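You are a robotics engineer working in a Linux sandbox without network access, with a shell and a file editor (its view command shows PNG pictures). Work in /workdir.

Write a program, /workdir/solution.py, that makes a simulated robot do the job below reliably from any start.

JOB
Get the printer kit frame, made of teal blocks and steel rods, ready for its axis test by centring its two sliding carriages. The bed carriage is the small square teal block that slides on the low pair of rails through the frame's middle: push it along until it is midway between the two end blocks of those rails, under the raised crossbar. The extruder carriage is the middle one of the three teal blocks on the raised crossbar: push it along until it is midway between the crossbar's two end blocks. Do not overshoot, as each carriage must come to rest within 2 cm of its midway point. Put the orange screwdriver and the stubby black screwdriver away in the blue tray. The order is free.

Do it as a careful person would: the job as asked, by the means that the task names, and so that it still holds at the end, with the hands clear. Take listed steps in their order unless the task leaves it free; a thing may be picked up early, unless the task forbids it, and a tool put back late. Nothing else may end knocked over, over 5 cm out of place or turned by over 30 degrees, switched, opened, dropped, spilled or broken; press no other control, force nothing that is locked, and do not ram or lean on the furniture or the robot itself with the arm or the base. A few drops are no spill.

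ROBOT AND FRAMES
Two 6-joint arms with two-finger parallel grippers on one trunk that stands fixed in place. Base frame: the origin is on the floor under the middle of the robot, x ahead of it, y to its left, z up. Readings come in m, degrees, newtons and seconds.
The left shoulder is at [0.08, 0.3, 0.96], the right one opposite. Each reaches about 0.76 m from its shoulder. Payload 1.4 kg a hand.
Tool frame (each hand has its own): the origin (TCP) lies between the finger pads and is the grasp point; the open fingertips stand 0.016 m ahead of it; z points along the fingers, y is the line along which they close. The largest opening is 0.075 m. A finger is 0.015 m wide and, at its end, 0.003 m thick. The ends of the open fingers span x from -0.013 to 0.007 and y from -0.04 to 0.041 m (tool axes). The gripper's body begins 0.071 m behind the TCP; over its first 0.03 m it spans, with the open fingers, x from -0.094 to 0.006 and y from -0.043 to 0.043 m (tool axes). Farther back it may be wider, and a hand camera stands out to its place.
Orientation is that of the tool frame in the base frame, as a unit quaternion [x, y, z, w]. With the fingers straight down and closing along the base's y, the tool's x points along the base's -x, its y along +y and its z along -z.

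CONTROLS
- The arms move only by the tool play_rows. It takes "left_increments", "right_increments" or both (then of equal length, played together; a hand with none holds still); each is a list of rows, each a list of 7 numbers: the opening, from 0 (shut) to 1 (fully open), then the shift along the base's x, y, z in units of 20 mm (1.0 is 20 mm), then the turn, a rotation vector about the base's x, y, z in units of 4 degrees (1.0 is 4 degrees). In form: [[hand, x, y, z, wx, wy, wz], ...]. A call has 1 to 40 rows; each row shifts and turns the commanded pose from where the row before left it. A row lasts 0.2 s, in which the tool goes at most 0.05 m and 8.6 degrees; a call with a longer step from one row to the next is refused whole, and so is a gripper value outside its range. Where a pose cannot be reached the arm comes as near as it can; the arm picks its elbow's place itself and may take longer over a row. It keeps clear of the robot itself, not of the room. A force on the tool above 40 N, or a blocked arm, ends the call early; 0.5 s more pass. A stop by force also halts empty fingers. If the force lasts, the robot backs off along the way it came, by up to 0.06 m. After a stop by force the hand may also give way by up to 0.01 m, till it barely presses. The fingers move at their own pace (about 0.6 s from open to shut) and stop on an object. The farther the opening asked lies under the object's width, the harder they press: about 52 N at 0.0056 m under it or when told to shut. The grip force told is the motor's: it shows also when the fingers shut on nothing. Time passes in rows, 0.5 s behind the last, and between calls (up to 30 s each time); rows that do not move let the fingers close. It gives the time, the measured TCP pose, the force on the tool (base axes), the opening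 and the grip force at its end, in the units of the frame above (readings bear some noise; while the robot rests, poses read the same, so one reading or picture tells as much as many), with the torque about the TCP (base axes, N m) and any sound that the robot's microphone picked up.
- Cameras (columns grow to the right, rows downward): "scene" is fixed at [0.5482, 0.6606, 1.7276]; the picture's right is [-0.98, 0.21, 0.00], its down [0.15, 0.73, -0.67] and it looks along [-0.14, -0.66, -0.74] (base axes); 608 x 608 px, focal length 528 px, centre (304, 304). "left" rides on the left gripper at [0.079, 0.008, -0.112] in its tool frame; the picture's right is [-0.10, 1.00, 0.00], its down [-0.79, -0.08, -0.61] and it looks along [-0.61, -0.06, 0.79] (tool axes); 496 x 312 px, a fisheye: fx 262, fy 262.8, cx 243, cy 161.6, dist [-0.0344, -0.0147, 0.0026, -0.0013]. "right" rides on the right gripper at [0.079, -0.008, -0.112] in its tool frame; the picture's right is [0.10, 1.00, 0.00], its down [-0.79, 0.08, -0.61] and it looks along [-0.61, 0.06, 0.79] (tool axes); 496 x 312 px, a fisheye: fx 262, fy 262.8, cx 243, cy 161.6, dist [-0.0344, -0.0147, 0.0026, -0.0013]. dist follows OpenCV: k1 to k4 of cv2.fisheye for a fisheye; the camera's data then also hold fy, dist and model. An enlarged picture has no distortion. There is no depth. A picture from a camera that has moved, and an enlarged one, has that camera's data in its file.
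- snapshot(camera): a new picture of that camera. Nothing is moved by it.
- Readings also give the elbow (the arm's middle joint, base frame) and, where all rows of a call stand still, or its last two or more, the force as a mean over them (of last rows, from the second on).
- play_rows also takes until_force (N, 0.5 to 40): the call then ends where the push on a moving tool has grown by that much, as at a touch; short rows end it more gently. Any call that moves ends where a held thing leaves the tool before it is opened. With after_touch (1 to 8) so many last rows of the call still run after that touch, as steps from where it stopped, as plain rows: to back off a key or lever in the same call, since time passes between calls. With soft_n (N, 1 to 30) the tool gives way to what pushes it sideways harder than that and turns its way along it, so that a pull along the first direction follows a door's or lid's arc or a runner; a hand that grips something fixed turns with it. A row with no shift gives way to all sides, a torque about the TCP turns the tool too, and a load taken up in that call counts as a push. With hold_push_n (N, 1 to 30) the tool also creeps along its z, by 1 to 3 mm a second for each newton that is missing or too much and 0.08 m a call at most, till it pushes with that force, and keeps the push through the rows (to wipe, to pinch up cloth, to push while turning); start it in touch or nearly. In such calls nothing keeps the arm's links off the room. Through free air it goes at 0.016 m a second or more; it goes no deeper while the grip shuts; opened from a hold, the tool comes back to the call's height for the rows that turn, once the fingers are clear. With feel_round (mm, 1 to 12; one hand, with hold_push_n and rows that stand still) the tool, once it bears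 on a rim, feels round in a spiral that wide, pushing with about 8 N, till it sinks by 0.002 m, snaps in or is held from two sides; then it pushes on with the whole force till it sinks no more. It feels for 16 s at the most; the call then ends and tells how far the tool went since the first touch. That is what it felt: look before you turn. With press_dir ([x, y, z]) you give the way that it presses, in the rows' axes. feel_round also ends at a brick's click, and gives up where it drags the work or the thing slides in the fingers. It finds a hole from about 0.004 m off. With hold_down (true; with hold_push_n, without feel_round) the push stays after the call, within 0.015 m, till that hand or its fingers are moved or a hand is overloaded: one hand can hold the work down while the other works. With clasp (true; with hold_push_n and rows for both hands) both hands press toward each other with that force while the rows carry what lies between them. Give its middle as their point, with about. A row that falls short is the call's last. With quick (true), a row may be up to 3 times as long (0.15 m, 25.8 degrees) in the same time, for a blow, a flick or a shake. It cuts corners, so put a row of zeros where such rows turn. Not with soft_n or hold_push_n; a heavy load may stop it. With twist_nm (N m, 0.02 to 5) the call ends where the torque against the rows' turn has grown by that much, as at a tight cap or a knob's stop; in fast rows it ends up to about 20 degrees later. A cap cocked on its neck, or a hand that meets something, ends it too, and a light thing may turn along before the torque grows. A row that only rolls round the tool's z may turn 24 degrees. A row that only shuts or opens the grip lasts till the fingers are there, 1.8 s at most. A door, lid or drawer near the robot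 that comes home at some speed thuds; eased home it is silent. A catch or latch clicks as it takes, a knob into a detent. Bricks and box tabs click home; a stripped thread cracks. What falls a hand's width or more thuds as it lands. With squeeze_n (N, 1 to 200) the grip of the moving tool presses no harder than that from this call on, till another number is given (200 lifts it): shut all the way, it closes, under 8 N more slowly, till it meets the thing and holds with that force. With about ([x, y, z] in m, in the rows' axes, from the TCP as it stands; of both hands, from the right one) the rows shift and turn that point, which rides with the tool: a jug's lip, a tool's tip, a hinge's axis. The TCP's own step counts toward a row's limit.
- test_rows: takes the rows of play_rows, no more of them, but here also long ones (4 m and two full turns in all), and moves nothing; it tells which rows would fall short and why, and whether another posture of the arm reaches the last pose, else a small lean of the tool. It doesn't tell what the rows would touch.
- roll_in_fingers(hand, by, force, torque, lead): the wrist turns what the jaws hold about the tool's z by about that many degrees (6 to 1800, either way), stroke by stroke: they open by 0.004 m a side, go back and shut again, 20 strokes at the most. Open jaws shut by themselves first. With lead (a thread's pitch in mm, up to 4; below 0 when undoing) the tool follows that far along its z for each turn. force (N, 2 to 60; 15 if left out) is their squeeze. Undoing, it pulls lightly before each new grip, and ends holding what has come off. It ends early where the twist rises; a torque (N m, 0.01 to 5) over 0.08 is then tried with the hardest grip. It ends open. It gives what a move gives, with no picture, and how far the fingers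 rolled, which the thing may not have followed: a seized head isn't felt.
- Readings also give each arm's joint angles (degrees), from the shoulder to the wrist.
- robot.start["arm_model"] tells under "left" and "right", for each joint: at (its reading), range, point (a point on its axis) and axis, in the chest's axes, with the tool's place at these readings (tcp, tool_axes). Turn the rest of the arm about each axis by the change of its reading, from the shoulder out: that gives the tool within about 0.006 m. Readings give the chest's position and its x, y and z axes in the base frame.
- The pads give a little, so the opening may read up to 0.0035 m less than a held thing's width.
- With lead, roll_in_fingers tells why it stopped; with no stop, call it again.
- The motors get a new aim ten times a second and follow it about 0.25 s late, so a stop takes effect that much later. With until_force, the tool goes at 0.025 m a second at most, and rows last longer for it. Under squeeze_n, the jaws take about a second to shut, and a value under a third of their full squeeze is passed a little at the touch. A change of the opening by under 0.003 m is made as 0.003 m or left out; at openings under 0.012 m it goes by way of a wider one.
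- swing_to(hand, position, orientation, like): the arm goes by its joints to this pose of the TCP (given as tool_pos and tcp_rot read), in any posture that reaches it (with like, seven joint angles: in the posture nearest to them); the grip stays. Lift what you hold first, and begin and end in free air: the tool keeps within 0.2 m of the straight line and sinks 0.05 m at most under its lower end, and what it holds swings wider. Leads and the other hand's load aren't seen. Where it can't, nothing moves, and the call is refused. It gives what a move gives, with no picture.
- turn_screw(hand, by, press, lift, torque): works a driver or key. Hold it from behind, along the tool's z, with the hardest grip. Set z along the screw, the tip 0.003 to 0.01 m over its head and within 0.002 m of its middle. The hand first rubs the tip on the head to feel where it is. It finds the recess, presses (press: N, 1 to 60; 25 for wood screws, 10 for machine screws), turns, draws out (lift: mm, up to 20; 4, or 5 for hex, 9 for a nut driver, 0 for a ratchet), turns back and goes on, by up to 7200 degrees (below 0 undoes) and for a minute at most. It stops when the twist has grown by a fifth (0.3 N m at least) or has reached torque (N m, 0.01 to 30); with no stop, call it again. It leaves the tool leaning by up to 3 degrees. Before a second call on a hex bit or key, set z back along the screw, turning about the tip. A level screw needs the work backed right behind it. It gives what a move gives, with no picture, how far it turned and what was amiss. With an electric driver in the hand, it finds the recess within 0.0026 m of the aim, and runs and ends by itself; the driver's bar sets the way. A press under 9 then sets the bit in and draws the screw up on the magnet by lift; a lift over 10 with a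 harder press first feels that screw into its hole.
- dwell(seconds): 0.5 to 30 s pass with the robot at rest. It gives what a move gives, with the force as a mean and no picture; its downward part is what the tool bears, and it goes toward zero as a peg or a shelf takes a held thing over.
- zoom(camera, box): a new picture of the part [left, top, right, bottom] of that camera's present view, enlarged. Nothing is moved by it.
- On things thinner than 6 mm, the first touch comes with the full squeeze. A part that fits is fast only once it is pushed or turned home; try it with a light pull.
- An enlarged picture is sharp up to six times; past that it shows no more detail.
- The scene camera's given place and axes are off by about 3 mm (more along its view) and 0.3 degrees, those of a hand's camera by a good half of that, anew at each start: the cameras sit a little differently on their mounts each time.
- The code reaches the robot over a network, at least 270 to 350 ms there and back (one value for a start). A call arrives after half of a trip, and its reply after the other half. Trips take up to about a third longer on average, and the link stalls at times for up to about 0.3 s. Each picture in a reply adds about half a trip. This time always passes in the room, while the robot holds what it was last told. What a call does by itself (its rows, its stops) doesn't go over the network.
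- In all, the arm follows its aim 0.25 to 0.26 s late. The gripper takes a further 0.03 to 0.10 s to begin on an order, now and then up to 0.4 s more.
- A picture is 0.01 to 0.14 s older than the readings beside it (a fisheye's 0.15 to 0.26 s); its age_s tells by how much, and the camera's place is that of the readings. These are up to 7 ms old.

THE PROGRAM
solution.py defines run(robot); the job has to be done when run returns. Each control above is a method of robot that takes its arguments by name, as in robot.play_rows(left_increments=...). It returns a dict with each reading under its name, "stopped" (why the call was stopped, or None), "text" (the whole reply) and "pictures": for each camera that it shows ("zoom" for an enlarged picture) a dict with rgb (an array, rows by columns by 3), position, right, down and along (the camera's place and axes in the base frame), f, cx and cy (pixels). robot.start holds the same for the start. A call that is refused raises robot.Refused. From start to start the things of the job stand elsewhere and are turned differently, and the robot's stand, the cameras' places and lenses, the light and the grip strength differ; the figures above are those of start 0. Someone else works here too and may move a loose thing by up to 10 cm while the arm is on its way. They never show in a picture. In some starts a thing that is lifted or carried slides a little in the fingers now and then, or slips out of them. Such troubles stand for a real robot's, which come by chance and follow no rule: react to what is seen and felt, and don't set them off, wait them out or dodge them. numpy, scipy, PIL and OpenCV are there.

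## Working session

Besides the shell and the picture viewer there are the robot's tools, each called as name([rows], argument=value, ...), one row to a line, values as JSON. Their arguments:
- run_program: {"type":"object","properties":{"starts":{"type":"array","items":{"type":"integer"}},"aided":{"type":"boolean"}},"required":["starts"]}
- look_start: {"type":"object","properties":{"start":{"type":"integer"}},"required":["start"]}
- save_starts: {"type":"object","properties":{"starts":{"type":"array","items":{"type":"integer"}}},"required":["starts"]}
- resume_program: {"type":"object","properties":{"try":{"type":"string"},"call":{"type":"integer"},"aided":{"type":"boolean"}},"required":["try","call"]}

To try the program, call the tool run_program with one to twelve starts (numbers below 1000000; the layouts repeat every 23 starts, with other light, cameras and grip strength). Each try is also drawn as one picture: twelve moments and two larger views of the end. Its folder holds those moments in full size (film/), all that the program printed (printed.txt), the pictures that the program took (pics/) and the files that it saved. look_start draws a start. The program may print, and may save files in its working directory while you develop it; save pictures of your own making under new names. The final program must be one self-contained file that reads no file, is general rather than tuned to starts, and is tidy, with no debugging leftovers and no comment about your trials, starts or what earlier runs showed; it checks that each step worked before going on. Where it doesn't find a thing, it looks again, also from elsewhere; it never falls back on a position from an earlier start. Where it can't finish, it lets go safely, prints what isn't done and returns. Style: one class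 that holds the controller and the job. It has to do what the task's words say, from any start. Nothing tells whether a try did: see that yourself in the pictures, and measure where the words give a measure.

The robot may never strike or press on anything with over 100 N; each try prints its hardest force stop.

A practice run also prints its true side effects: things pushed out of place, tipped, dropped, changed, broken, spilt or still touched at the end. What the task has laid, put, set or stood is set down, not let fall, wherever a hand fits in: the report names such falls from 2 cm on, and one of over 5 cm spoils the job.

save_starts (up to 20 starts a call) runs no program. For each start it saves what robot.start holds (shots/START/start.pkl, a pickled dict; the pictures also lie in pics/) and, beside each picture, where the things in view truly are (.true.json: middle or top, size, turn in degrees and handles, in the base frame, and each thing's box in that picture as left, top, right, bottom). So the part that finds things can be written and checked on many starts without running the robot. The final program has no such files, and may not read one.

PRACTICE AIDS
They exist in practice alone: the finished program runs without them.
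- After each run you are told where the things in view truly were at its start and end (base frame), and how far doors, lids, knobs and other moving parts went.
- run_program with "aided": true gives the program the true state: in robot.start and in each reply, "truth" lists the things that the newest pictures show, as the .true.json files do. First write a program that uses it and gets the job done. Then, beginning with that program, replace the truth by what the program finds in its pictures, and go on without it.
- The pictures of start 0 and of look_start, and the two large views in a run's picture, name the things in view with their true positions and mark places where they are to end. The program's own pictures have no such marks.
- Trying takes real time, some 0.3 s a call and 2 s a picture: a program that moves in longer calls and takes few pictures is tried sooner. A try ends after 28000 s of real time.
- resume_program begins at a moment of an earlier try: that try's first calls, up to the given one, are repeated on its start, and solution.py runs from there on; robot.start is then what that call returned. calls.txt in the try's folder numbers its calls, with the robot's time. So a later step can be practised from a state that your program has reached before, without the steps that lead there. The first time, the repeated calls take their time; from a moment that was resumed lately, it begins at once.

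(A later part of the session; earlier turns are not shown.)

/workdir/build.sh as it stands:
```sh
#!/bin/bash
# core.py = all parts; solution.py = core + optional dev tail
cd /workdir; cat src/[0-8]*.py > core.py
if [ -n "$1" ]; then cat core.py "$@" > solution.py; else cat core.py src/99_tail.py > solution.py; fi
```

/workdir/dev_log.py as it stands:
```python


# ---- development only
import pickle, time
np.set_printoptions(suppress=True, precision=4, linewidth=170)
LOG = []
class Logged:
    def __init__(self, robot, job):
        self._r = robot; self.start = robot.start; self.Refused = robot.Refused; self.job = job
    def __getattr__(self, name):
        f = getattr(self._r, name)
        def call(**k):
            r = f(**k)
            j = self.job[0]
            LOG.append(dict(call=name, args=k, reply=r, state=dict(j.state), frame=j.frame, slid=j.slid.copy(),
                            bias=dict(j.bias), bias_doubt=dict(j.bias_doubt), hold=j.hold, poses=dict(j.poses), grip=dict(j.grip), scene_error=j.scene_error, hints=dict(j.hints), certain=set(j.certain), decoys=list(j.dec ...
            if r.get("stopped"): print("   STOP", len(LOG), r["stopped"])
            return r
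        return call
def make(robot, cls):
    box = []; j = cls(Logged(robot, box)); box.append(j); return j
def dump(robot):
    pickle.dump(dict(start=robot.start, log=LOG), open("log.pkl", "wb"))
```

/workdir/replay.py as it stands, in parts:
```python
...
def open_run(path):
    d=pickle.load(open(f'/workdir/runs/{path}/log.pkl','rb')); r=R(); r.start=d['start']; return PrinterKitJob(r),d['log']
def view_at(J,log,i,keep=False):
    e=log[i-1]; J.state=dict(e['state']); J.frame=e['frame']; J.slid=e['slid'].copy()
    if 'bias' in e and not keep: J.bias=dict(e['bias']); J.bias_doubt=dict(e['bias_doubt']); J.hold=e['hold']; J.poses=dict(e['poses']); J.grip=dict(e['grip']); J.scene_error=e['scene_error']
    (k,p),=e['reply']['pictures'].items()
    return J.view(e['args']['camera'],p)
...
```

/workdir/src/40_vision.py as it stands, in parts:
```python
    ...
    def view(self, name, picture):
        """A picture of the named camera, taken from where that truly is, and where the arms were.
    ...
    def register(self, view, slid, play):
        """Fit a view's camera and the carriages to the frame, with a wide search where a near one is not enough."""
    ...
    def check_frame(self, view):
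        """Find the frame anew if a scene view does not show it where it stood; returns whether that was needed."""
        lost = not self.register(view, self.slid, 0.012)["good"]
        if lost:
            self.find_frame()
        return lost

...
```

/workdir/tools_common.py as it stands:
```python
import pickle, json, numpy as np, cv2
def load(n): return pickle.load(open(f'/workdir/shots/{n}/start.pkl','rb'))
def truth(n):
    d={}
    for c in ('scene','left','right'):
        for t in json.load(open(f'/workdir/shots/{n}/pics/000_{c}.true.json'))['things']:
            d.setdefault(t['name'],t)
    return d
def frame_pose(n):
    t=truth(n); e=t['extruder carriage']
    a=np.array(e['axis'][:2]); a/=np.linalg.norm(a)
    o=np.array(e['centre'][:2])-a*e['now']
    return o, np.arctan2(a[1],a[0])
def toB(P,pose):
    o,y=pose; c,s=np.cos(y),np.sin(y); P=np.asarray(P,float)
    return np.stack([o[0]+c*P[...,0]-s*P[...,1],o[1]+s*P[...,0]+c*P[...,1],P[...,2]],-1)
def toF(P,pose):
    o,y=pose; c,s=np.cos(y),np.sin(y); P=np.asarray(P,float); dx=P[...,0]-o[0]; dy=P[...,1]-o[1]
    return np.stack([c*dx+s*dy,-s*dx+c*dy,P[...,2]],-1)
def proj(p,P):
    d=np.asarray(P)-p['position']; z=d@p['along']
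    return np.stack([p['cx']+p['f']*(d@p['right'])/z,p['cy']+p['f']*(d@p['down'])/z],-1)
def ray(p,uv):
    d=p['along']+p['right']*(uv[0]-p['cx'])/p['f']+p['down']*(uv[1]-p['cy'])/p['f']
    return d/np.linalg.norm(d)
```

```bash
cd /workdir && cat dev_resume.py | cut -c1-200 && ./build.sh dev_log.py dev_trace.py dev_resume.py && grep -n "def heed\|def check_frame\|CLOSE" solution.py
```

```text
_run = run
def run(robot):
    start = dict(robot.start)
    start.setdefault("arm_model", {'left': {'at': [-0.27, 26.7, 0.0, 93.07, 60.39, 90.21, -0.29], 'range': [[-148.0, 173.0], [-88.0, 118.0], [0.0, 0.0], [2.0, 175.0], [-88.0, 88.0], [2.0, 178.0], [-11
    start["pictures"] = robot.snapshot(camera="scene")["pictures"]
    robot.start = start
    _run(robot)
114:CLOSE = 0.014               # nearer to the frame than this, a lagging arm might catch on it
472:    def heed(self, side, stopped):
488:        halts = ndimage.binary_dilation(self.gaps(side, path)[:, :2].min(1) < CLOSE)
797:    def check_frame(self, view):
```

resume_program(try="026_start218", call=70)

```text
start 218: the program ran to its end; ended at 384 s after 115 calls; force stops 0; side effects: none; picture: runs/027_start218/film.png
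truly, at the start (base frame, m): black stubby screwdriver middle [0.544, -0.148, 0.753], turned -45.0 degrees; finished parts tray middle [0.239, 0.249, 0.754], turned 116.0 degrees; orange screwdriver middle [0.438, -0.042, 0.748], turned -45.0 degrees; bed carriage middle [0.667, 0.118, 0.824], slid to -0.075 (shut -0.125, open 0.12); extruder carriage middle [0.775, 0.147, 1.031], slid to 0.1 (shut -0.085, open 0.115); teal hex driver middle [0.356, 0.366, 0.747], turned -122.0 degrees; spare nut bag middle [0.335, 0.332, 0.749], turned -45.0 degrees; steel nut bag middle [0.466, 0.25, 0.752], turned -45.0 degrees; inner tension screw middle [0.527, 0.232, 0.821], turned to 0.0 degrees (shut 0.0, open 1080.0); outer tension screw middle [0.539, 0.245, 0.821], turned to 0.0 degrees (shut 0.0, open 1080.0); inner tension plunger middle [0.532, 0.227, 0.821], slid to 0.0 (shut 0.0, open 0.002); orange pulley bag middle [0.377, 0.403, 0.751], turned -44.0 degrees; outer tension plunger middle [0.544, 0.24, 0.821], slid to 0.0 (shut 0.0, open 0.002); short black screw middle [0.377, 0.181, 0.744], turned 123.0 degrees; long screw bag middle [0.48, 0.407, 0.75], turned -45.0 degrees; filament offcut middle [0.569, 0.35, 0.741], turned -45.0 degrees
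truly, at the end (base frame, m): black stubby screwdriver middle [0.282, 0.241, 0.757], turned -39.0 degrees; finished parts tray middle [0.239, 0.249, 0.754], turned 117.0 degrees; orange screwdriver middle [0.229, 0.246, 0.752], turned 82.0 degrees; bed carriage middle [0.725, 0.066, 0.824], slid to 0.0025 (shut -0.125, open 0.12); extruder carriage middle [0.714, 0.086, 1.03], slid to 0.0141 (shut -0.085, open 0.115); plate cleaner spray middle [0.223, 0.81, 0.852], turned 55.0 degrees; guide book cover middle [0.346, 0.625, 0.767], turned to -0.0 degrees (shut 0.0, open 175.0); sponge middle [-0.035, 0.834, 0.756]; print spatula middle [0.34, 0.534, 0.776], turned -155.0 degrees; white tool tray middle [0.359, 0.649, 0.767], turned -52.0 degrees; orange pulley bag middle [0.377, 0.403, 0.751], turned -44.0 degrees; spare nut bag middle [0.335, 0.332, 0.749], turned -45.0 degrees; teal hex driver middle [0.356, 0.366, 0.747], turned -122.0 degrees; bed glue tin middle [0.004, 0.951, 0.747], turned -45.0 degrees
truly, parts that move: bed carriage slides from -125 (shut) to 120 (open) mm: -75 at the start, -75 to 2.5 on the way, 2.5 at the end; extruder carriage slides from -85 (shut) to 115 (open) mm: 100 at the start, 14.1 to 100 on the way, 14.1 at the end; inner tension screw turns from 0 (shut) to 1080 (open) degrees: 0 at the start, 0 to 0 on the way, 0 at the end; outer tension screw turns from 0 (shut) to 1080 (open) degrees: 0 at the start, 0 to 0 on the way, 0 at the end; inner tension plunger slides from 0 (shut) to 2 (open) mm: 0 at the start, 0 to 0 on the way, 0 at the end; outer tension plunger slides from 0 (shut) to 2 (open) mm: 0 at the start, 0 to 0 on the way, 0 at the end; guide book cover turns from 0 (shut) to 175 (open) degrees: -0 at the start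, -0 to -0 on the way, -0 at the end; tape lock slides from 0 (shut) to 7 (open) mm: 0 at the start, 0 to 0 on the way, 0 at the end
Both carriages are centred and both screwdrivers lie in the blue tray.
```

```bash
cd /workdir && ls runs | tail -3 && cut -c1-170 runs/027_start218/trace.txt | sed -n 1,140p
```

```text
026_start235
026_start240
027_start218
  2 gauge s 0 True [-1, 4] -> [-2, 4] 109/126 d0.0[1, -1, -1] sd[2, 2, 2] slid[-2, 3]+-[1.7, 1.7]
  3 gauge s 1 True [-2, 4] -> [-2, 4] 168/187 d0.1[1, 0, 0] sd[2, 2, 2] slid[-2, 4]+-[1.8, 1.3]
  3 PUT_AWAY orange screwdriver t 151
  3 SEARCH blue tray t 151
  5 tray s [270, 220] [242, 253, 116] 0.93 [0, 0, 1]
  5 SEARCH orange screwdriver t 151
  7 tool s orange [350, 100] 0.14 [403, 44, 325] 0.49
  8 tool s orange [550, 320] 0.14 [693, 273, 251] 0.12
  9 tool s orange [410, -120] 0.14 [407, 23, 297] 0.14
 10 tool s orange [310, 320] 0.14 None 0.0
 11 tool s orange [590, 400] 0.14 [703, 290, 286] 0.38
 12 tool s orange [590, -160] 0.14 [644, -18, 140] 0.24
 13 tool s orange [410, -340] 0.14 [544, -250, 204] -0.19
 14 tool s orange [590, 100] 0.14 [617, 2, 146] 0.48
 15 tool s orange [170, -120] 0.14 None 0.0
 17 travel r [426, -21, 901] t 182
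 18 sight r 83/132 d5.6[7, -10, -5] sd[1, 1, 2] slid[-1, 4]+-[1.9, 4.0] sh[7, -10, -5] tw[-2.1, 3.2, -4.1]
 18 tool r orange [470, 0] 0.14 [399, 40, 145] 0.65
 19 travel r [571, -262, 880] t 191
 20 sight r 60/92 d0.4[0, 4, -2] sd[1, 2, 2] slid[-2, 4]+-[4.0, 4.0] sh[3, 0, -8] tw[-2.1, 3.5, -4.6]
 20 tool r orange [590, -260] 0.14 [628, -130, 95] -0.04
 21 travel r [79, -543, 943] t 201
 22 travel l [304, 64, 872] t 207
 23 sight l 68/121 d2.2[-1, 5, 3] sd[3, 1, 3] slid[-3, 4]+-[2.0, 4.0] sh[-1, 5, 3] tw[0.1, -1.5, 1.7]
 23 tool l orange [330, 80] 0.14 [398, 39, 320] 0.81
 23 GRASP orange screwdriver left [ 0.16  0.49 -0.86] -1.0 [45, -6, 10] 2 0.32 [-0.16 -0.49  0.86] stopover None cpu 1.5
 24 grip l 0.32 24 0.1
 27 travel l [404, -13, 811] t 219
 28 sight l 93/182 d0.6[0, -4, -6] sd[2, 1, 1] slid[-2, 4]+-[2.3, 4.0] sh[1, 0, 1] tw[-1.4, -0.6, 1.9]
 28 tool l orange [398, 39] 0.02 [403, 36, 320] 0.62
 28 tool l orange [398, 39] 0.14 [403, 36, 320] 0.62
 29   glide l [4, 3, 4] off [-3, 1, -4] z 806 F [-3, 4, 0] 
 30   glide l [3, -1, 4] off [-1, 0, -2] z 808 F [-3, 2, 0] 
 31 sight l 104/179 d0.6[0, -1, -3] sd[2, 1, 2] slid[-3, 4]+-[2.3, 3.1] sh[0, -2, -2] tw[-1.6, -0.9, 2.4]
 31 tool l orange [403, 36] 0.02 [403, 37, 320] 0.6
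 31 tool l orange [403, 36] 0.14 [403, 37, 320] 0.6
 32   glide l [15, 11, -23] off [3, -1, 6] z 788 F [-1, 1, 2] 
 33   glide l [-3, 1, -6] off [1, 0, 1] z 783 F [-4, 3, 2] 
 34 sight l 91/181 d0.3[-1, -1, 1] sd[2, 1, 1] slid[-3, 4]+-[2.4, 3.1] sh[-1, -2, -1] tw[-1.3, -0.8, 2.3]
 34 tool l orange [403, 37] 0.02 [401, 35, 323] 0.62
 34 tool l orange [403, 37] 0.14 [401, 35, 323] 0.62
 35   glide l [11, 8, -20] off [-5, 0, 0] z 763 F [-7, 6, 3] 
 36   glide l [5, 0, 0] off [-2, -2, -2] z 761 F [-1, -3, 1] 
 37   touch l [1, -1, -2] z 759 F [-6, 3, 6] 2.9 
 38 grip l 0.11 8 0.0
 39   touch l [0, 0, 0] z 755 F [-5, 3, 5] 1.8 
 40 grip l 0.0 4 57.5
 41   glide l [-19, -9, 39] off [3, 10, -24] z 770 F [4, -6, -3] 
 42   glide l [-3, -10, 24] off [-1, 1, -1] z 792 F [1, -1, -3] 
 42 CARRY [246, 270, 762]
 47   sweep l 37 zmax 867 open 4 t 259
 47   carried cpu 2.9
 48 sight l 0/0 d0.0[0, 0, 0] sd[5, 3, 3] slid[-2, 4]+-[4.0, 4.0] sh[-2, 2, -4] tw[0.4, -1.8, 2.4]
 48 tray l [242, 253] [234, 251, 115] 0.83 [0, 0, 1]
 49   glide l [-10, -3, -7] off [0, -1, 0] z 804 F [6, 0, -3] 
 50 sight l 0/0 d0.0[0, 0, 0] sd[5, 4, 2] slid[-2, 4]+-[4.0, 4.0] sh[-2, 2, -3] tw[0.4, -1.8, 2.4]
 50 tray l [234, 251] [233, 251, 115] 0.84 [0, 0, 0]
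 50 LAY [224, 224, 79] [238, 268, 762] [-0.46  0.25 -0.86] tray [233, 251, 115]
 51   glide l [0, 1, -11] off [3, -1, 4] z 798 F [0, 0, 2] 
 52   glide l [-3, 1, -4] off [-1, 0, -1] z 792 F [-4, 1, 2] 
 53   glide l [1, 0, -26] off [1, -1, 1] z 768 F [2, 0, 0] 
 54   touch l [0, 1, -8] z 759 F [-1, 0, 6] 2.4 
 55 grip l 0.19 14 0.0
 56   glide l [5, 0, 59] off [0, 0, -11] z 808 F [-1, 0, -2] 
 57   glide l [0, 0, 11] off [0, -1, 0] z 819 F [0, 0, -2] 
 58 sight l 0/0 d0.0[0, 0, 0] sd[5, 4, 2] slid[-2, 4]+-[4.0, 4.0] sh[-2, 2, -2] tw[0.3, -1.8, 2.4]
 58 tray l [233, 251] [233, 252, 115] 0.82 [0, 0, 0]
 58 tool l orange [223, 225] 0.02 [220, 225, 81] 0.67
 58 tool l orange [224, 224] 0.14 [220, 225, 81] 0.66
 58 PUT_AWAY stubby black screwdriver t 273
 58 SEARCH blue tray t 273
 59 travel l [60, 558, 950] t 280
 61 tray s [233, 252] [242, 253, 116] 0.93 [0, 0, 1]
 61 SEARCH stubby black screwdriver t 280
 63 tool s dark [350, 100] 0.14 [386, 207, 122] 0.37
 64 tool s dark [550, 320] 0.14 [658, 341, 313] 0.61
 65 tool s dark [410, -120] 0.14 [540, -129, 141] 0.53
 66 tool s dark [310, 320] 0.14 [350, 377, 131] 0.45
 67 tool s dark [590, 400] 0.14 [658, 341, 315] 0.54
 68 tool s dark [590, -160] 0.14 [540, -128, 141] 0.53
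 69 tool s dark [410, -340] 0.14 [446, -206, 109] 0.27
 70 tool s dark [590, 100] 0.14 [600, 43, 139] 0.45
 71 tool s dark [170, -120] 0.14 [145, -98, 278] 0.29
 72 travel r [523, -233, 908] t 308
 73 sight r 103/138 d0.5[1, -1, 0] sd[1, 1, 1] slid[-1, 4]+-[1.5, 4.0] sh[2, 0, -8] tw[0.4, 4.4, -3.0]
 73 tool r dark [510, -180] 0.14 [535, -130, 313] 0.77
 73 GRASP stubby black screwdriver right [-0.16  0.31 -0.94] -1.0 [-1, -3, 9] 13 0.6 [ 0.16 -0.31  0.94] stopover None cpu 1.0
 74 grip r 0.6 45 0.2
 75 travel r [528, -152, 822] t 316
 76 sight r 54/69 d0.2[1, 1, 0] sd[2, 1, 2] slid[-2, 4]+-[3.2, 4.0] sh[1, 1, -9] tw[3.2, 2.7, -1.9]
 76 tool r dark [535, -130] 0.02 [536, -130, 314] 0.93
 77   glide r [-2, 0, -3] off [0, 0, -1] z 818 F [-4, 0, 2] 
 78 sight r 54/68 d0.2[0, 1, 0] sd[1, 1, 2] slid[-2, 4]+-[2.4, 4.0] sh[2, 2, -10] tw[3.2, 2.6, -1.7]
 78 tool r dark [536, -130] 0.02 [537, -129, 315] 0.91
 79   glide r [4, 10, -29] off [-4, 0, -2] z 787 F [-9, -2, 2] 
 80   glide r [4, 0, 2] off [2, 0, -1] z 788 F [-6, -2, 0] 
 81 sight r 40/63 d0.3[0, 0, 0] sd[2, 1, 2] slid[0, 4]+-[2.2, 4.0] sh[1, 1, -9] tw[3.2, 2.7, -1.4]
 81 tool r dark [537, -129] 0.02 [536, -128, 314] 0.89
 82   glide r [1, 10, -21] off [2, 1, 3] z 770 F [-4, -2, 2] 
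 83   glide r [-2, -1, -3] off [0, 1, -2] z 765 F [3, 0, 0] 
 84   touch r [0, 0, -6] z 759 F [-4, -2, 5] 2.9 
 85 grip r 0.39 29 0.2
 86   touch r [0, 0, 0] z 756 F [-4, -2, 6] 1.8 
 87 grip r 0.0 26 57.1
 88   glide r [-7, -15, 45] off [-6, 2, -22] z 779 F [5, 1, -2] 
 89   glide r [6, -2, 22] off [-4, -1, -4] z 797 F [-2, 1, -3] 
 89 CARRY [263, 258, 766]
 90   sweep r 49 zmax 875 open 26 t 347
 90   carried cpu 4.5
 91 sight r 32/49 d0.1[0, 1, -1] sd[4, 2, 3] slid[-2, 4]+-[4.0, 4.0] sh[9, -12, -16] tw[4.3, -0.7, -2.6]
 91 tray r [242, 253] [246, 252, 26] 0.61 [-1, 0, 1]
 91 tray r [242, 253] [246, 252, 26] 0.61 [-1, 0, 1]
 92   glide r [2, 14, 4] off [5, 7, 21] z 829 F [-2, -5, 1] 
 93   glide r [-5, -7, -21] off [-1, 1, 0] z 808 F [-2, -4, 1] 
 94 sight r 28/44 d0.2[0, 0, 1] sd[4, 3, 2] slid[-2, 4]+-[4.0, 4.0] sh[9, -12, -14] tw[4.3, -0.8, -2.5]
 94 tray r [246, 252] [245, 251, 206] 0.57 [0, 0, 1]
 94 tray r [246, 252] [245, 251, 26] 0.57 [0, 0, 1]
 94 LAY [271, 265, 320] [268, 263, 766] [ 0.07  0.33 -0.94] tray [245, 251, 206]
 95   glide r [-1, -2, -12] off [-1, 1, 1] z 799 F [0, 0, 2] 
 96   glide r [1, -1, -28] off [-1, 2, 1] z 772 F [4, 8, 1] 
 97   glide r [1, -2, -1] off [-1, 2, 0] z 771 F [0, 2, 2] 
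 98   touch r [0, 3, -1] z 771 F [0, -1, 4] 2.5 
 99 grip r 0.49 36 0.0
100   glide r [-1, -2, 53] off [-3, -13, -35] z 790 F [1, 1, -3] 
101   glide r [3, 13, 35] off [2, 0, 1] z 826 F [-3, -7, -2] 
102 sight r 27/44 d0.1[-1, 0, 0] sd[4, 3, 2] slid[-2, 4]+-[4.0, 4.0] sh[8, -12, -14] tw[4.4, -0.6, -2.3]
102 tray r [245, 251] [244, 250, 26] 0.67 [-1, 0, 2]
102 tray r [245, 251] [244, 249, 26] 0.67 [-1, 0, 2]
102 tool r dark [271, 263] 0.02 [273, 261, 324] 0.52
102 tool r dark [271, 265] 0.14 [274, 261, 323] 0.52
104 travel r [81, -534, 962] t 377
105 gauge s 0 True [-2, 4] -> [-2, 4] 108/126 d0.0[1, -1, 0] sd[2, 2, 2] slid[-2, 3]+-[1.8, 1.8]
106 gauge s 1 True [-2, 4] -> [-2, 4] 167/188 d0.1[1, 0, 0] sd[2, 2, 2] slid[-2, 4]+-[1.8, 1.3]
106 PUT_AWAY orange screwdriver t 377
106 SEARCH blue tray t 377
108 tray s [244, 250] [242, 253, 117] 0.93 [0, 0, 1]
108 SEARCH orange screwdriver t 377
110 tool s orange [229, 227] 0.02 [228, 220, 83] 0.88
110 PUT_AWAY stubby black screwdriver t 377
110 SEARCH blue tray t 377
```

```bash
cd /workdir && export OMP_NUM_THREADS=1 && cat > /tmp/tcf.py <<'E'
import sys; sys.path.insert(0,'/workdir')
from replay import *
for name in ('026_start218','026_start240'):
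    J,log=open_run(name)
    idx=[i+1 for i,e in enumerate(log) if e['args'].get('camera')=='scene' and 'scene' in e['reply'].get('pictures',{})]
    for i in idx[1:]:
        v=view_at(J,log,i); J.snapshot=lambda n:J.view(n,log[i-1]['reply']['pictures']['scene']); f=J.frame.copy(); t=time.time()
        r=J.register(v,J.slid,.012)
        try: lost=J.check_frame(v)
        except Unfinished as x: lost=x
        print(name,i,r['met'],r['due'],lost,((J.frame-f)*[1000,1000,57.3]).round(1),(J.slid*1000).round(),round(time.time()-t,1))
E
python3 /tmp/tcf.py
```

```text
026_start218 50 330 362 False [0. 0. 0.] [-2.  4.] 0.2
026_start218 52 331 362 False [0. 0. 0.] [-2.  4.] 0.2
026_start218 69 333 362 False [0. 0. 0.] [-2.  4.] 0.2
026_start218 133 7 362 True [-27.5  68.3 -13.3] [12.  4.] 3.1
026_start218 135 8 363 True [-27.5  69.2 -13.2] [-3.  2.] 3.2
026_start218 248 3 363 True [-17.7  83.6 -14.4] [-4.  7.] 3.1
026_start218 256 4 363 True [-17.4  83.9 -14.4] [-4.  6.] 3.1
026_start218 259 257 334 False [0. 0. 0.] [-2.  7.] 0.2
026_start218 261 257 334 False [0. 0. 0.] [-2.  7.] 0.2
026_start218 263 257 335 False [0. 0. 0.] [-2.  7.] 0.2
026_start218 265 258 335 False [0. 0. 0.] [-2.  7.] 0.2
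026_start240 50 240 258 False [0. 0. 0.] [2. 0.] 0.2
026_start240 52 240 258 False [0. 0. 0.] [2. 0.] 0.2
026_start240 69 232 258 False [0. 0. 0.] [2. 0.] 0.2
026_start240 106 240 258 False [0. 0. 0.] [2. 0.] 0.2
026_start240 108 241 258 False [0. 0. 0.] [2. 0.] 0.2
026_start240 152 240 258 False [0. 0. 0.] [1. 1.] 0.2
026_start240 154 241 258 False [0. 0. 0.] [1. 1.] 0.2
026_start240 156 240 258 False [0. 0. 0.] [1. 1.] 0.2
026_start240 158 240 258 False [0. 0. 0.] [1. 1.] 0.2
```

```bash
cd /workdir && ./build.sh dev_log.py dev_trace.py && rm -rf /tmp/src_v9 && cp -r src /tmp/src_v9 && tail -3 solution.py | cut -c1-100 && cat short.sh
```

```text
    finally:
        note("END", J.state["clock"], {k: fpose(p) for k, p in J.poses.items()}, mm(J.slid))
        open("trace.txt", "w").write("\n".join(TRACE) + "\n"); dump(robot)
#!/bin/bash
sed -E 's/ e\[[^]]*\]\[[^]]*\]//; s/, /,/g; s/ slid\[[^]]*\]\+-\[[^]]*\] sh/ sh/' runs/$1/trace.txt | cut -c1-150
```

run_program(starts=[241,242,243,245,248,249,250,252,253,254,256,258])

```text
start 241: the program ran to its end; ended at 301 s after 146 calls; force stops 0; side effects: none; picture: runs/028_start241/film.png
truly, at the start (base frame, m): black stubby screwdriver middle [0.544, -0.148, 0.753], turned -45.0 degrees; finished parts tray middle [0.239, 0.249, 0.754], turned 116.0 degrees; orange screwdriver middle [0.438, -0.042, 0.748], turned -45.0 degrees; bed carriage middle [0.667, 0.118, 0.824], slid to -0.075 (shut -0.125, open 0.12); extruder carriage middle [0.775, 0.147, 1.031], slid to 0.1 (shut -0.085, open 0.115); teal hex driver middle [0.356, 0.366, 0.747], turned -122.0 degrees; spare nut bag middle [0.335, 0.332, 0.749], turned -45.0 degrees; steel nut bag middle [0.466, 0.25, 0.752], turned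 -45.0 degrees; inner tension screw middle [0.527, 0.232, 0.821], turned to 0.0 degrees (shut 0.0, open 1080.0); outer tension screw middle [0.539, 0.245, 0.821], turned to 0.0 degrees (shut 0.0, open 1080.0); inner tension plunger middle [0.532, 0.227, 0.821], slid to 0.0 (shut 0.0, open 0.002); orange pulley bag middle [0.377, 0.403, 0.751], turned -44.0 degrees; outer tension plunger middle [0.544, 0.24, 0.821], slid to 0.0 (shut 0.0, open 0.002); short black screw middle [0.377, 0.181, 0.744], turned 123.0 degrees; long screw bag middle [0.48, 0.407, 0.75], turned -45.0 degrees; filament offcut middle [0.569, 0.35, 0.741], turned -45.0 degrees
truly, at the end (base frame, m): black stubby screwdriver middle [0.249, 0.22, 0.757], turned 5.0 degrees; finished parts tray middle [0.237, 0.246, 0.754], turned 116.0 degrees; orange screwdriver middle [0.242, 0.243, 0.752], turned -14.0 degrees; bed carriage middle [0.725, 0.066, 0.824], slid to 0.0024 (shut -0.125, open 0.12); extruder carriage middle [0.714, 0.085, 1.03], slid to 0.0133 (shut -0.085, open 0.115); guide book cover middle [0.346, 0.625, 0.767], turned to -0.0 degrees (shut 0.0, open 175.0); print spatula middle [0.34, 0.534, 0.776], turned -155.0 degrees; white tool tray middle [0.359, 0.649, 0.767], turned -52.0 degrees; orange pulley bag middle [0.377, 0.403, 0.751], turned -44.0 degrees; spare nut bag middle [0.335, 0.332, 0.749], turned -45.0 degrees
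truly, parts that move: bed carriage slides from -125 (shut) to 120 (open) mm: -75 at the start, -75 to 2.4 on the way, 2.4 at the end; extruder carriage slides from -85 (shut) to 115 (open) mm: 100 at the start, 13.3 to 100 on the way, 13.3 at the end; inner tension screw turns from 0 (shut) to 1080 (open) degrees: 0 at the start, 0 to 0 on the way, 0 at the end; outer tension screw turns from 0 (shut) to 1080 (open) degrees: 0 at the start, 0 to 0 on the way, 0 at the end; inner tension plunger slides from 0 (shut) to 2 (open) mm: 0 at the start, 0 to 0 on the way, 0 at the end; outer tension plunger slides from 0 (shut) to 2 (open) mm: 0 at the start, 0 to 0 on the way, 0 at the end; guide book cover turns from 0 (shut) to 175 (open) degrees: -0 at the start, -0 to -0 on the way, -0 at the end; tape lock slides from 0 (shut) to 7 (open) mm: 0 at the start, 0 to 0 on the way, 0 at the end
Both carriages are centred and both screwdrivers lie in the blue tray.

start 242: the program ran to its end; ended at 287 s after 145 calls; force stops 0; side effects: none; picture: runs/028_start242/film.png
truly, at the start (base frame, m): black stubby screwdriver middle [0.544, -0.218, 0.753], turned -45.0 degrees; finished parts tray middle [0.303, 0.054, 0.754], turned 142.0 degrees; orange screwdriver middle [0.438, -0.113, 0.748], turned -45.0 degrees; bed carriage middle [0.667, 0.047, 0.824], slid to -0.075 (shut -0.125, open 0.12); extruder carriage middle [0.775, 0.076, 1.031], slid to 0.1 (shut -0.085, open 0.115); teal hex driver middle [0.356, 0.295, 0.747], turned -122.0 degrees; orange pulley bag middle [0.377, 0.333, 0.751], turned -44.0 degrees; spare nut bag middle [0.335, 0.261, 0.749], turned -45.0 degrees; long screw bag middle [0.48, 0.337, 0.75], turned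 -45.0 degrees; steel nut bag middle [0.466, 0.18, 0.752], turned -45.0 degrees; inner tension screw middle [0.527, 0.161, 0.821], turned to 0.0 degrees (shut 0.0, open 1080.0); inner tension plunger middle [0.532, 0.156, 0.821], slid to 0.0 (shut 0.0, open 0.002); print spatula middle [0.34, 0.463, 0.776], turned -155.0 degrees; long black screw middle [0.553, 0.363, 0.743], turned -46.0 degrees; motor screw bag middle [0.54, 0.423, 0.75], turned -45.0 degrees; filament offcut middle [0.569, 0.279, 0.741], turned -45.0 degrees
truly, at the end (base frame, m): black stubby screwdriver middle [0.323, 0.039, 0.757], turned 16.0 degrees; finished parts tray middle [0.304, 0.053, 0.754], turned 142.0 degrees; orange screwdriver middle [0.308, 0.067, 0.752], turned 9.0 degrees; bed carriage middle [0.724, -0.004, 0.824], slid to 0.001 (shut -0.125, open 0.12); extruder carriage middle [0.711, 0.012, 1.03], slid to 0.0099 (shut -0.085, open 0.115); white tool tray middle [0.359, 0.579, 0.767], turned -52.0 degrees; orange pulley bag middle [0.377, 0.333, 0.751], turned -44.0 degrees
truly, parts that move: bed carriage slides from -125 (shut) to 120 (open) mm: -75 at the start, -75 to 1 on the way, 1 at the end; extruder carriage slides from -85 (shut) to 115 (open) mm: 100 at the start, 9.9 to 100 on the way, 9.9 at the end; inner tension screw turns from 0 (shut) to 1080 (open) degrees: 0 at the start, 0 to 0 on the way, 0 at the end; inner tension plunger slides from 0 (shut) to 2 (open) mm: 0 at the start, 0 to 0 on the way, 0 at the end; guide book cover turns from 0 (shut) to 175 (open) degrees: -0 at the start, -0 to -0 on the way, -0 at the end; tape lock slides from 0 (shut) to 7 (open) mm: 0 at the start, 0 to 0 on the way, 0 at the end; pliers handle turns from 0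 (shut) to 24 (open) degrees: -0 at the start, -0 to -0 on the way, -0 at the end; outer tension plunger slides from 0 (shut) to 2 (open) mm: 0 at the start, 0 to 0 on the way, 0 at the end
Both carriages are centred and both screwdrivers lie in the blue tray.

start 243: the program ran to its end; ended at 304 s after 144 calls; force stops 0; side effects: none; picture: runs/028_start243/film.png
truly, at the start (base frame, m): black stubby screwdriver middle [0.28, -0.589, 0.753], turned -90.0 degrees; finished parts tray middle [0.355, -0.028, 0.754], turned -144.0 degrees; orange screwdriver middle [0.28, -0.439, 0.748], turned -90.0 degrees; bed carriage middle [0.555, -0.489, 0.824], slid to -0.075 (shut -0.125, open 0.12); extruder carriage middle [0.652, -0.544, 1.031], slid to 0.1 (shut -0.085, open 0.115); gantry motor lead middle [0.386, -0.529, 0.867]; gantry cable bundle middle [0.439, -0.557, 0.75], turned -94.0 degrees; sponge middle [0.565, 0.515, 0.756]; tape lock middle [0.315, -0.871, 0.754], slid to 0.0 (shut 0.0, open 0.007); plate cleaner spray trigger middle [0.7, 0.31, 0.92], turned to -0.0 degrees (shut 0.0, open 20.0); maroon nut driver middle [0.45, -0.822, 0.758], turned -46.0 degrees; tape measure middle [0.311, -0.904, 0.754], turned -162.0 degrees; long screw tray middle [0.675, 0.41, 0.75], turned -86.0 degrees; large hex key middle [0.477, -0.688, 0.743], turned -70.0 degrees; plate cleaner spray middle [0.73, 0.315, 0.852], turned 10.0 degrees; tape hook middle [0.305, -0.926, 0.754], slid to -0.0 (shut 0.0, open 0.5)
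truly, at the end (base frame, m): black stubby screwdriver middle [0.369, -0.05, 0.757], turned 13.0 degrees; finished parts tray middle [0.355, -0.03, 0.754], turned -143.0 degrees; orange screwdriver middle [0.365, -0.028, 0.752], turned -5.0 degrees; bed carriage middle [0.559, -0.565, 0.824], slid to 0.001 (shut -0.125, open 0.12); extruder carriage middle [0.564, -0.544, 1.03], slid to 0.0118 (shut -0.085, open 0.115); gantry motor lead middle [0.386, -0.528, 0.867]; gantry cable bundle middle [0.439, -0.557, 0.75], turned -94.0 degrees; tape lock middle [0.315, -0.871, 0.754], slid to 0.0 (shut 0.0, open 0.007)
truly, parts that move: bed carriage slides from -125 (shut) to 120 (open) mm: -75 at the start, -75 to 1 on the way, 1 at the end; extruder carriage slides from -85 (shut) to 115 (open) mm: 100 at the start, 11.8 to 100 on the way, 11.8 at the end; tape lock slides from 0 (shut) to 7 (open) mm: 0 at the start, 0 to 0 on the way, 0 at the end; plate cleaner spray trigger turns from 0 (shut) to 20 (open) degrees: -0 at the start, -0 to -0 on the way, -0 at the end; tape hook slides from 0 (shut) to 500 (open) mm: -0 at the start, -0 to -0 on the way, -0 at the end; cross gantry slides from -100 (shut) to 100 (open) mm: -0.6 at the start, -1.5 to -0.6 on the way, -1.5 at the end; feed key slides from 0 (shut) to 2 (open) mm: -0 at the start, -0 to -0 on the way, -0 at the end; inner tension plunger slides from 0 (shut) to 2 (open) mm: 0 at the start, 0 to 0 on the way, 0 at the end
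Both carriages are centred and both screwdrivers lie in the blue tray.

start 245: the program ran to its end; ended at 329 s after 147 calls; force stops 0; side effects: none; picture: runs/028_start245/film.png
truly, at the start (base frame, m): black stubby screwdriver middle [0.544, -0.218, 0.753], turned -45.0 degrees; finished parts tray middle [0.303, 0.079, 0.754], turned -51.0 degrees; orange screwdriver middle [0.438, -0.113, 0.748], turned -45.0 degrees; bed carriage middle [0.667, 0.047, 0.824], slid to -0.075 (shut -0.125, open 0.12); extruder carriage middle [0.775, 0.076, 1.031], slid to 0.1 (shut -0.085, open 0.115); teal hex driver middle [0.356, 0.295, 0.747], turned -122.0 degrees; orange pulley bag middle [0.377, 0.333, 0.751], turned -44.0 degrees; spare nut bag middle [0.335, 0.261, 0.749], turned -45.0 degrees; long screw bag middle [0.48, 0.337, 0.75], turned -45.0 degrees; steel nut bag middle [0.466, 0.18, 0.752], turned -45.0 degrees; inner tension screw middle [0.527, 0.161, 0.821], turned to 0.0 degrees (shut 0.0, open 1080.0); inner tension plunger middle [0.532, 0.156, 0.821], slid to 0.0 (shut 0.0, open 0.002); print spatula middle [0.34, 0.463, 0.776], turned -155.0 degrees; long black screw middle [0.553, 0.363, 0.743], turned -46.0 degrees; filament offcut middle [0.569, 0.279, 0.741], turned -45.0 degrees; motor screw bag middle [0.54, 0.423, 0.75], turned -45.0 degrees
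truly, at the end (base frame, m): black stubby screwdriver middle [0.311, 0.059, 0.757], turned 5.0 degrees; finished parts tray middle [0.302, 0.078, 0.754], turned -51.0 degrees; orange screwdriver middle [0.308, 0.094, 0.752], turned -4.0 degrees; bed carriage middle [0.723, -0.003, 0.824], slid to -0.0005 (shut -0.125, open 0.12); extruder carriage middle [0.716, 0.017, 1.03], slid to 0.0164 (shut -0.085, open 0.115); plate cleaner spray trigger middle [0.205, 0.714, 0.92], turned to -0.0 degrees (shut 0.0, open 20.0); plate cleaner spray middle [0.223, 0.739, 0.852], turned 55.0 degrees; long screw tray middle [0.117, 0.767, 0.75], turned -41.0 degrees; sponge middle [-0.035, 0.764, 0.756]; felt glue dauber middle [0.074, 0.838, 0.774], turned -45.0 degrees; guide book cover middle [0.346, 0.555, 0.767], turned to -0.0 degrees (shut 0.0, open 175.0); short screw tray middle [0.165, 0.827, 0.75], turned -48.0 degrees; white tool tray middle [0.359, 0.579, 0.767], turned -52.0 degrees; print spatula middle [0.34, 0.463, 0.776], turned -155.0 degrees; bed glue tin middle [0.004, 0.88, 0.747], turned -45.0 degrees; small nut tray middle [0.116, 0.905, 0.75], turned -43.0 degrees
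truly, parts that move: bed carriage slides from -125 (shut) to 120 (open) mm: -75 at the start, -75 to -0.5 on the way, -0.5 at the end; extruder carriage slides from -85 (shut) to 115 (open) mm: 100 at the start, 16.4 to 100 on the way, 16.4 at the end; inner tension screw turns from 0 (shut) to 1080 (open) degrees: 0 at the start, 0 to 0 on the way, 0 at the end; inner tension plunger slides from 0 (shut) to 2 (open) mm: 0 at the start, 0 to 0 on the way, 0 at the end; plate cleaner spray trigger turns from 0 (shut) to 20 (open) degrees: -0 at the start, -0 to -0 on the way, -0 at the end; guide book cover turns from 0 (shut) to 175 (open) degrees: -0 at the start, -0 to -0 on the way, -0 at the end; outer tension screw turns from 0 (shut) to 1080 (open) degrees: 0 at the start, 0 to 0 on the way, 0 at the end; pliers handle turns from 0 (shut) to 24 (open) degrees: -0 at the start, -0 to -0 on the way, -0 at the end
Both carriages are centred and both screwdrivers lie in the blue tray.

start 248: the program ran to its end; ended at 261 s after 132 calls; force stops 0; side effects: none; picture: runs/028_start248/film.png
truly, at the start (base frame, m): black stubby screwdriver middle [0.544, -0.218, 0.753], turned -45.0 degrees; finished parts tray middle [0.262, 0.076, 0.754], turned -19.0 degrees; orange screwdriver middle [0.438, -0.113, 0.748], turned -45.0 degrees; bed carriage middle [0.667, 0.047, 0.824], slid to -0.075 (shut -0.125, open 0.12); extruder carriage middle [0.775, 0.076, 1.031], slid to 0.1 (shut -0.085, open 0.115); teal hex driver middle [0.356, 0.295, 0.747], turned -122.0 degrees; orange pulley bag middle [0.377, 0.333, 0.751], turned -44.0 degrees; spare nut bag middle [0.335, 0.261, 0.749], turned -45.0 degrees; long screw bag middle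 [0.48, 0.337, 0.75], turned -45.0 degrees; steel nut bag middle [0.466, 0.18, 0.752], turned -45.0 degrees; print spatula middle [0.34, 0.463, 0.776], turned -155.0 degrees; inner tension plunger middle [0.532, 0.156, 0.821], slid to 0.0 (shut 0.0, open 0.002); long black screw middle [0.553, 0.363, 0.743], turned -46.0 degrees; motor screw bag middle [0.54, 0.423, 0.75], turned -45.0 degrees; filament offcut middle [0.569, 0.279, 0.741], turned -45.0 degrees; blue sleeve tube middle [0.5, 0.47, 0.744], turned 175.0 degrees
truly, at the end (base frame, m): black stubby screwdriver middle [0.283, 0.066, 0.757], turned 36.0 degrees; finished parts tray middle [0.263, 0.074, 0.754], turned -19.0 degrees; orange screwdriver middle [0.26, 0.089, 0.752], turned 28.0 degrees; bed carriage middle [0.722, -0.003, 0.824], slid to -0.0007 (shut -0.125, open 0.12); extruder carriage middle [0.715, 0.016, 1.03], slid to 0.0156 (shut -0.085, open 0.115); plate cleaner spray trigger middle [0.205, 0.714, 0.92], turned to -0.0 degrees (shut 0.0, open 20.0); plate cleaner spray middle [0.223, 0.739, 0.852], turned 55.0 degrees; long screw tray middle [0.117, 0.767, 0.75], turned -41.0 degrees; sponge middle [-0.035, 0.764, 0.756]; guide book cover middle [0.346, 0.555, 0.767], turned to -0.0 degrees (shut 0.0, open 175.0); white tool tray middle [0.359, 0.579, 0.767], turned -52.0 degrees; print spatula middle [0.34, 0.463, 0.776], turned -155.0 degrees; felt glue dauber middle [0.074, 0.838, 0.774], turned -45.0 degrees; short screw tray middle [0.165, 0.827, 0.75], turned -48.0 degrees; teal screwdriver middle [0.406, 0.534, 0.781], turned -168.0 degrees; bed glue tin middle [0.004, 0.88, 0.747], turned -45.0 degrees
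truly, parts that move: bed carriage slides from -125 (shut) to 120 (open) mm: -75 at the start, -75 to -0.7 on the way, -0.7 at the end; extruder carriage slides from -85 (shut) to 115 (open) mm: 100 at the start, 15.6 to 100 on the way, 15.6 at the end; inner tension plunger slides from 0 (shut) to 2 (open) mm: 0 at the start, 0 to 0 on the way, 0 at the end; guide book cover turns from 0 (shut) to 175 (open) degrees: -0 at the start, -0 to -0 on the way, -0 at the end; pliers handle turns from 0 (shut) to 24 (open) degrees: -0 at the start, -0 to -0 on the way, -0 at the end; cross gantry slides from -100 (shut) to 100 (open) mm: -0.6 at the start, -1.5 to -0.6 on the way, -1.5 at the end; outer tension plunger slides from 0 (shut) to 2 (open) mm: 0 at the start, 0 to 0 on the way, 0 at the end; inner tension screw turns from 0 (shut) to 1080 (open) degrees: 0 at the start, 0 to 0 on the way, 0 at the end
Both carriages are centred and both screwdrivers lie in the blue tray.

start 249: the program ran to its end; ended at 342 s after 157 calls; force stops 0; side effects: none; picture: runs/028_start249/film.png
truly, at the start (base frame, m): black stubby screwdriver middle [0.544, -0.148, 0.753], turned -45.0 degrees; finished parts tray middle [0.229, 0.291, 0.754], turned -33.0 degrees; orange screwdriver middle [0.438, -0.042, 0.748], turned -45.0 degrees; bed carriage middle [0.667, 0.118, 0.824], slid to -0.075 (shut -0.125, open 0.12); extruder carriage middle [0.775, 0.147, 1.031], slid to 0.1 (shut -0.085, open 0.115); teal hex driver middle [0.356, 0.366, 0.747], turned -122.0 degrees; steel nut bag middle [0.466, 0.25, 0.752], turned -45.0 degrees; inner tension screw middle [0.527, 0.232, 0.821], turned to 0.0 degrees (shut 0.0, open 1080.0); spare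 nut bag middle [0.335, 0.332, 0.749], turned -45.0 degrees; outer tension screw middle [0.539, 0.245, 0.821], turned to 0.0 degrees (shut 0.0, open 1080.0); inner tension plunger middle [0.532, 0.227, 0.821], slid to 0.0 (shut 0.0, open 0.002); outer tension plunger middle [0.544, 0.24, 0.821], slid to 0.0 (shut 0.0, open 0.002); orange pulley bag middle [0.377, 0.403, 0.751], turned -44.0 degrees; short black screw middle [0.377, 0.181, 0.744], turned 123.0 degrees; long screw bag middle [0.48, 0.407, 0.75], turned -45.0 degrees; filament offcut middle [0.569, 0.35, 0.741], turned -45.0 degrees
truly, at the end (base frame, m): black stubby screwdriver middle [0.253, 0.308, 0.757], turned -46.0 degrees; finished parts tray middle [0.229, 0.292, 0.754], turned -34.0 degrees; orange screwdriver middle [0.219, 0.288, 0.752], turned 105.0 degrees; bed carriage middle [0.722, 0.068, 0.824], slid to -0.0015 (shut -0.125, open 0.12); extruder carriage middle [0.714, 0.086, 1.03], slid to 0.0139 (shut -0.085, open 0.115); plate cleaner spray trigger middle [0.205, 0.785, 0.92], turned to -0.0 degrees (shut 0.0, open 20.0); plate cleaner spray middle [0.223, 0.81, 0.852], turned 55.0 degrees; guide book cover middle [0.346, 0.625, 0.767], turned to -0.0 degrees (shut 0.0, open 175.0); assembly guide book middle [0.346, 0.625, 0.755], turned -52.0 degrees; print spatula middle [0.34, 0.534, 0.776], turned -155.0 degrees; long screw tray middle [0.117, 0.838, 0.75], turned -41.0 degrees; white tool tray middle [0.359, 0.649, 0.767], turned -52.0 degrees; sponge middle [-0.035, 0.834, 0.756]; orange pulley bag middle [0.377, 0.403, 0.751], turned -44.0 degrees; spare nut bag middle [0.335, 0.332, 0.749], turned -45.0 degrees; felt glue dauber middle [0.074, 0.909, 0.774], turned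 -45.0 degrees
truly, parts that move: bed carriage slides from -125 (shut) to 120 (open) mm: -75 at the start, -75 to -1.5 on the way, -1.5 at the end; extruder carriage slides from -85 (shut) to 115 (open) mm: 100 at the start, 13.9 to 100 on the way, 13.9 at the end; inner tension screw turns from 0 (shut) to 1080 (open) degrees: 0 at the start, 0 to 0 on the way, 0 at the end; outer tension screw turns from 0 (shut) to 1080 (open) degrees: 0 at the start, 0 to 0 on the way, 0 at the end; inner tension plunger slides from 0 (shut) to 2 (open) mm: 0 at the start, 0 to 0 on the way, 0 at the end; outer tension plunger slides from 0 (shut) to 2 (open) mm: 0 at the start, 0 to 0 on the way, 0 at the end; guide book cover turns from 0 (shut) to 175 (open) degrees: -0 at the start, -0 to -0 on the way, -0 at the end; tape lock slides from 0 (shut) to 7 (open) mm: 0 at the start, 0 to 0 on the way, 0 at the end
Both carriages are centred and both screwdrivers lie in the blue tray.

start 250: the program ran to its end; ended at 326 s after 150 calls; force stops 0; side effects: none; picture: runs/028_start250/film.png
truly, at the start (base frame, m): black stubby screwdriver middle [0.544, -0.148, 0.753], turned -45.0 degrees; finished parts tray middle [0.246, 0.252, 0.754], turned -77.0 degrees; orange screwdriver middle [0.438, -0.042, 0.748], turned -45.0 degrees; bed carriage middle [0.667, 0.118, 0.824], slid to -0.075 (shut -0.125, open 0.12); extruder carriage middle [0.775, 0.147, 1.031], slid to 0.1 (shut -0.085, open 0.115); teal hex driver middle [0.356, 0.366, 0.747], turned -122.0 degrees; spare nut bag middle [0.335, 0.332, 0.749], turned -45.0 degrees; steel nut bag middle [0.466, 0.25, 0.752], turned -45.0 degrees; inner tension screw middle [0.527, 0.232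, 0.821], turned to 0.0 degrees (shut 0.0, open 1080.0); outer tension screw middle [0.539, 0.245, 0.821], turned to 0.0 degrees (shut 0.0, open 1080.0); inner tension plunger middle [0.532, 0.227, 0.821], slid to 0.0 (shut 0.0, open 0.002); outer tension plunger middle [0.544, 0.24, 0.821], slid to 0.0 (shut 0.0, open 0.002); orange pulley bag middle [0.377, 0.403, 0.751], turned -44.0 degrees; short black screw middle [0.377, 0.181, 0.744], turned 123.0 degrees; long screw bag middle [0.48, 0.407, 0.75], turned -45.0 degrees; filament offcut middle [0.569, 0.35, 0.741], turned -45.0 degrees
truly, at the end (base frame, m): black stubby screwdriver middle [0.244, 0.224, 0.757], turned -16.0 degrees; finished parts tray middle [0.243, 0.246, 0.754], turned -76.0 degrees; orange screwdriver middle [0.252, 0.261, 0.752], turned -29.0 degrees; bed carriage middle [0.725, 0.065, 0.824], slid to 0.0035 (shut -0.125, open 0.12); extruder carriage middle [0.715, 0.087, 1.03], slid to 0.0149 (shut -0.085, open 0.115); plate cleaner spray trigger middle [0.205, 0.785, 0.92], turned to -0.0 degrees (shut 0.0, open 20.0); plate cleaner spray middle [0.223, 0.81, 0.852], turned 55.0 degrees; guide book cover middle [0.346, 0.625, 0.767], turned to -0.0 degrees (shut 0.0, open 175.0); assembly guide book middle [0.346, 0.625, 0.755], turned -52.0 degrees; long screw tray middle [0.117, 0.838, 0.75], turned -41.0 degrees; print spatula middle [0.34, 0.534, 0.776], turned -155.0 degrees; white tool tray middle [0.359, 0.649, 0.767], turned -52.0 degrees; orange pulley bag middle [0.377, 0.403, 0.751], turned -44.0 degrees; spare nut bag middle [0.335, 0.332, 0.749], turned -45.0 degrees; short screw tray middle [0.165, 0.898, 0.75], turned -48.0 degrees; teal screwdriver middle [0.406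, 0.605, 0.781], turned -168.0 degrees
truly, parts that move: bed carriage slides from -125 (shut) to 120 (open) mm: -75 at the start, -75 to 3.5 on the way, 3.5 at the end; extruder carriage slides from -85 (shut) to 115 (open) mm: 100 at the start, 14.9 to 100 on the way, 14.9 at the end; inner tension screw turns from 0 (shut) to 1080 (open) degrees: 0 at the start, 0 to 0 on the way, 0 at the end; outer tension screw turns from 0 (shut) to 1080 (open) degrees: 0 at the start, 0 to 0 on the way, 0 at the end; inner tension plunger slides from 0 (shut) to 2 (open) mm: 0 at the start, 0 to 0 on the way, 0 at the end; outer tension plunger slides from 0 (shut) to 2 (open) mm: 0 at the start, 0 to 0 on the way, 0 at the end; plate cleaner spray trigger turns from 0 (shut) to 20 (open) degrees: -0 at the start, -0 to -0 on the way, -0 at the end; guide book cover turns from 0 (shut) to 175 (open) degrees: -0 at the start, -0 to -0 on the way, -0 at the end
Both carriages are centred and both screwdrivers lie in the blue tray.

start 252: the program ran to its end; ended at 397 s after 194 calls; force stops 0; side effects: none; picture: runs/028_start252/film.png
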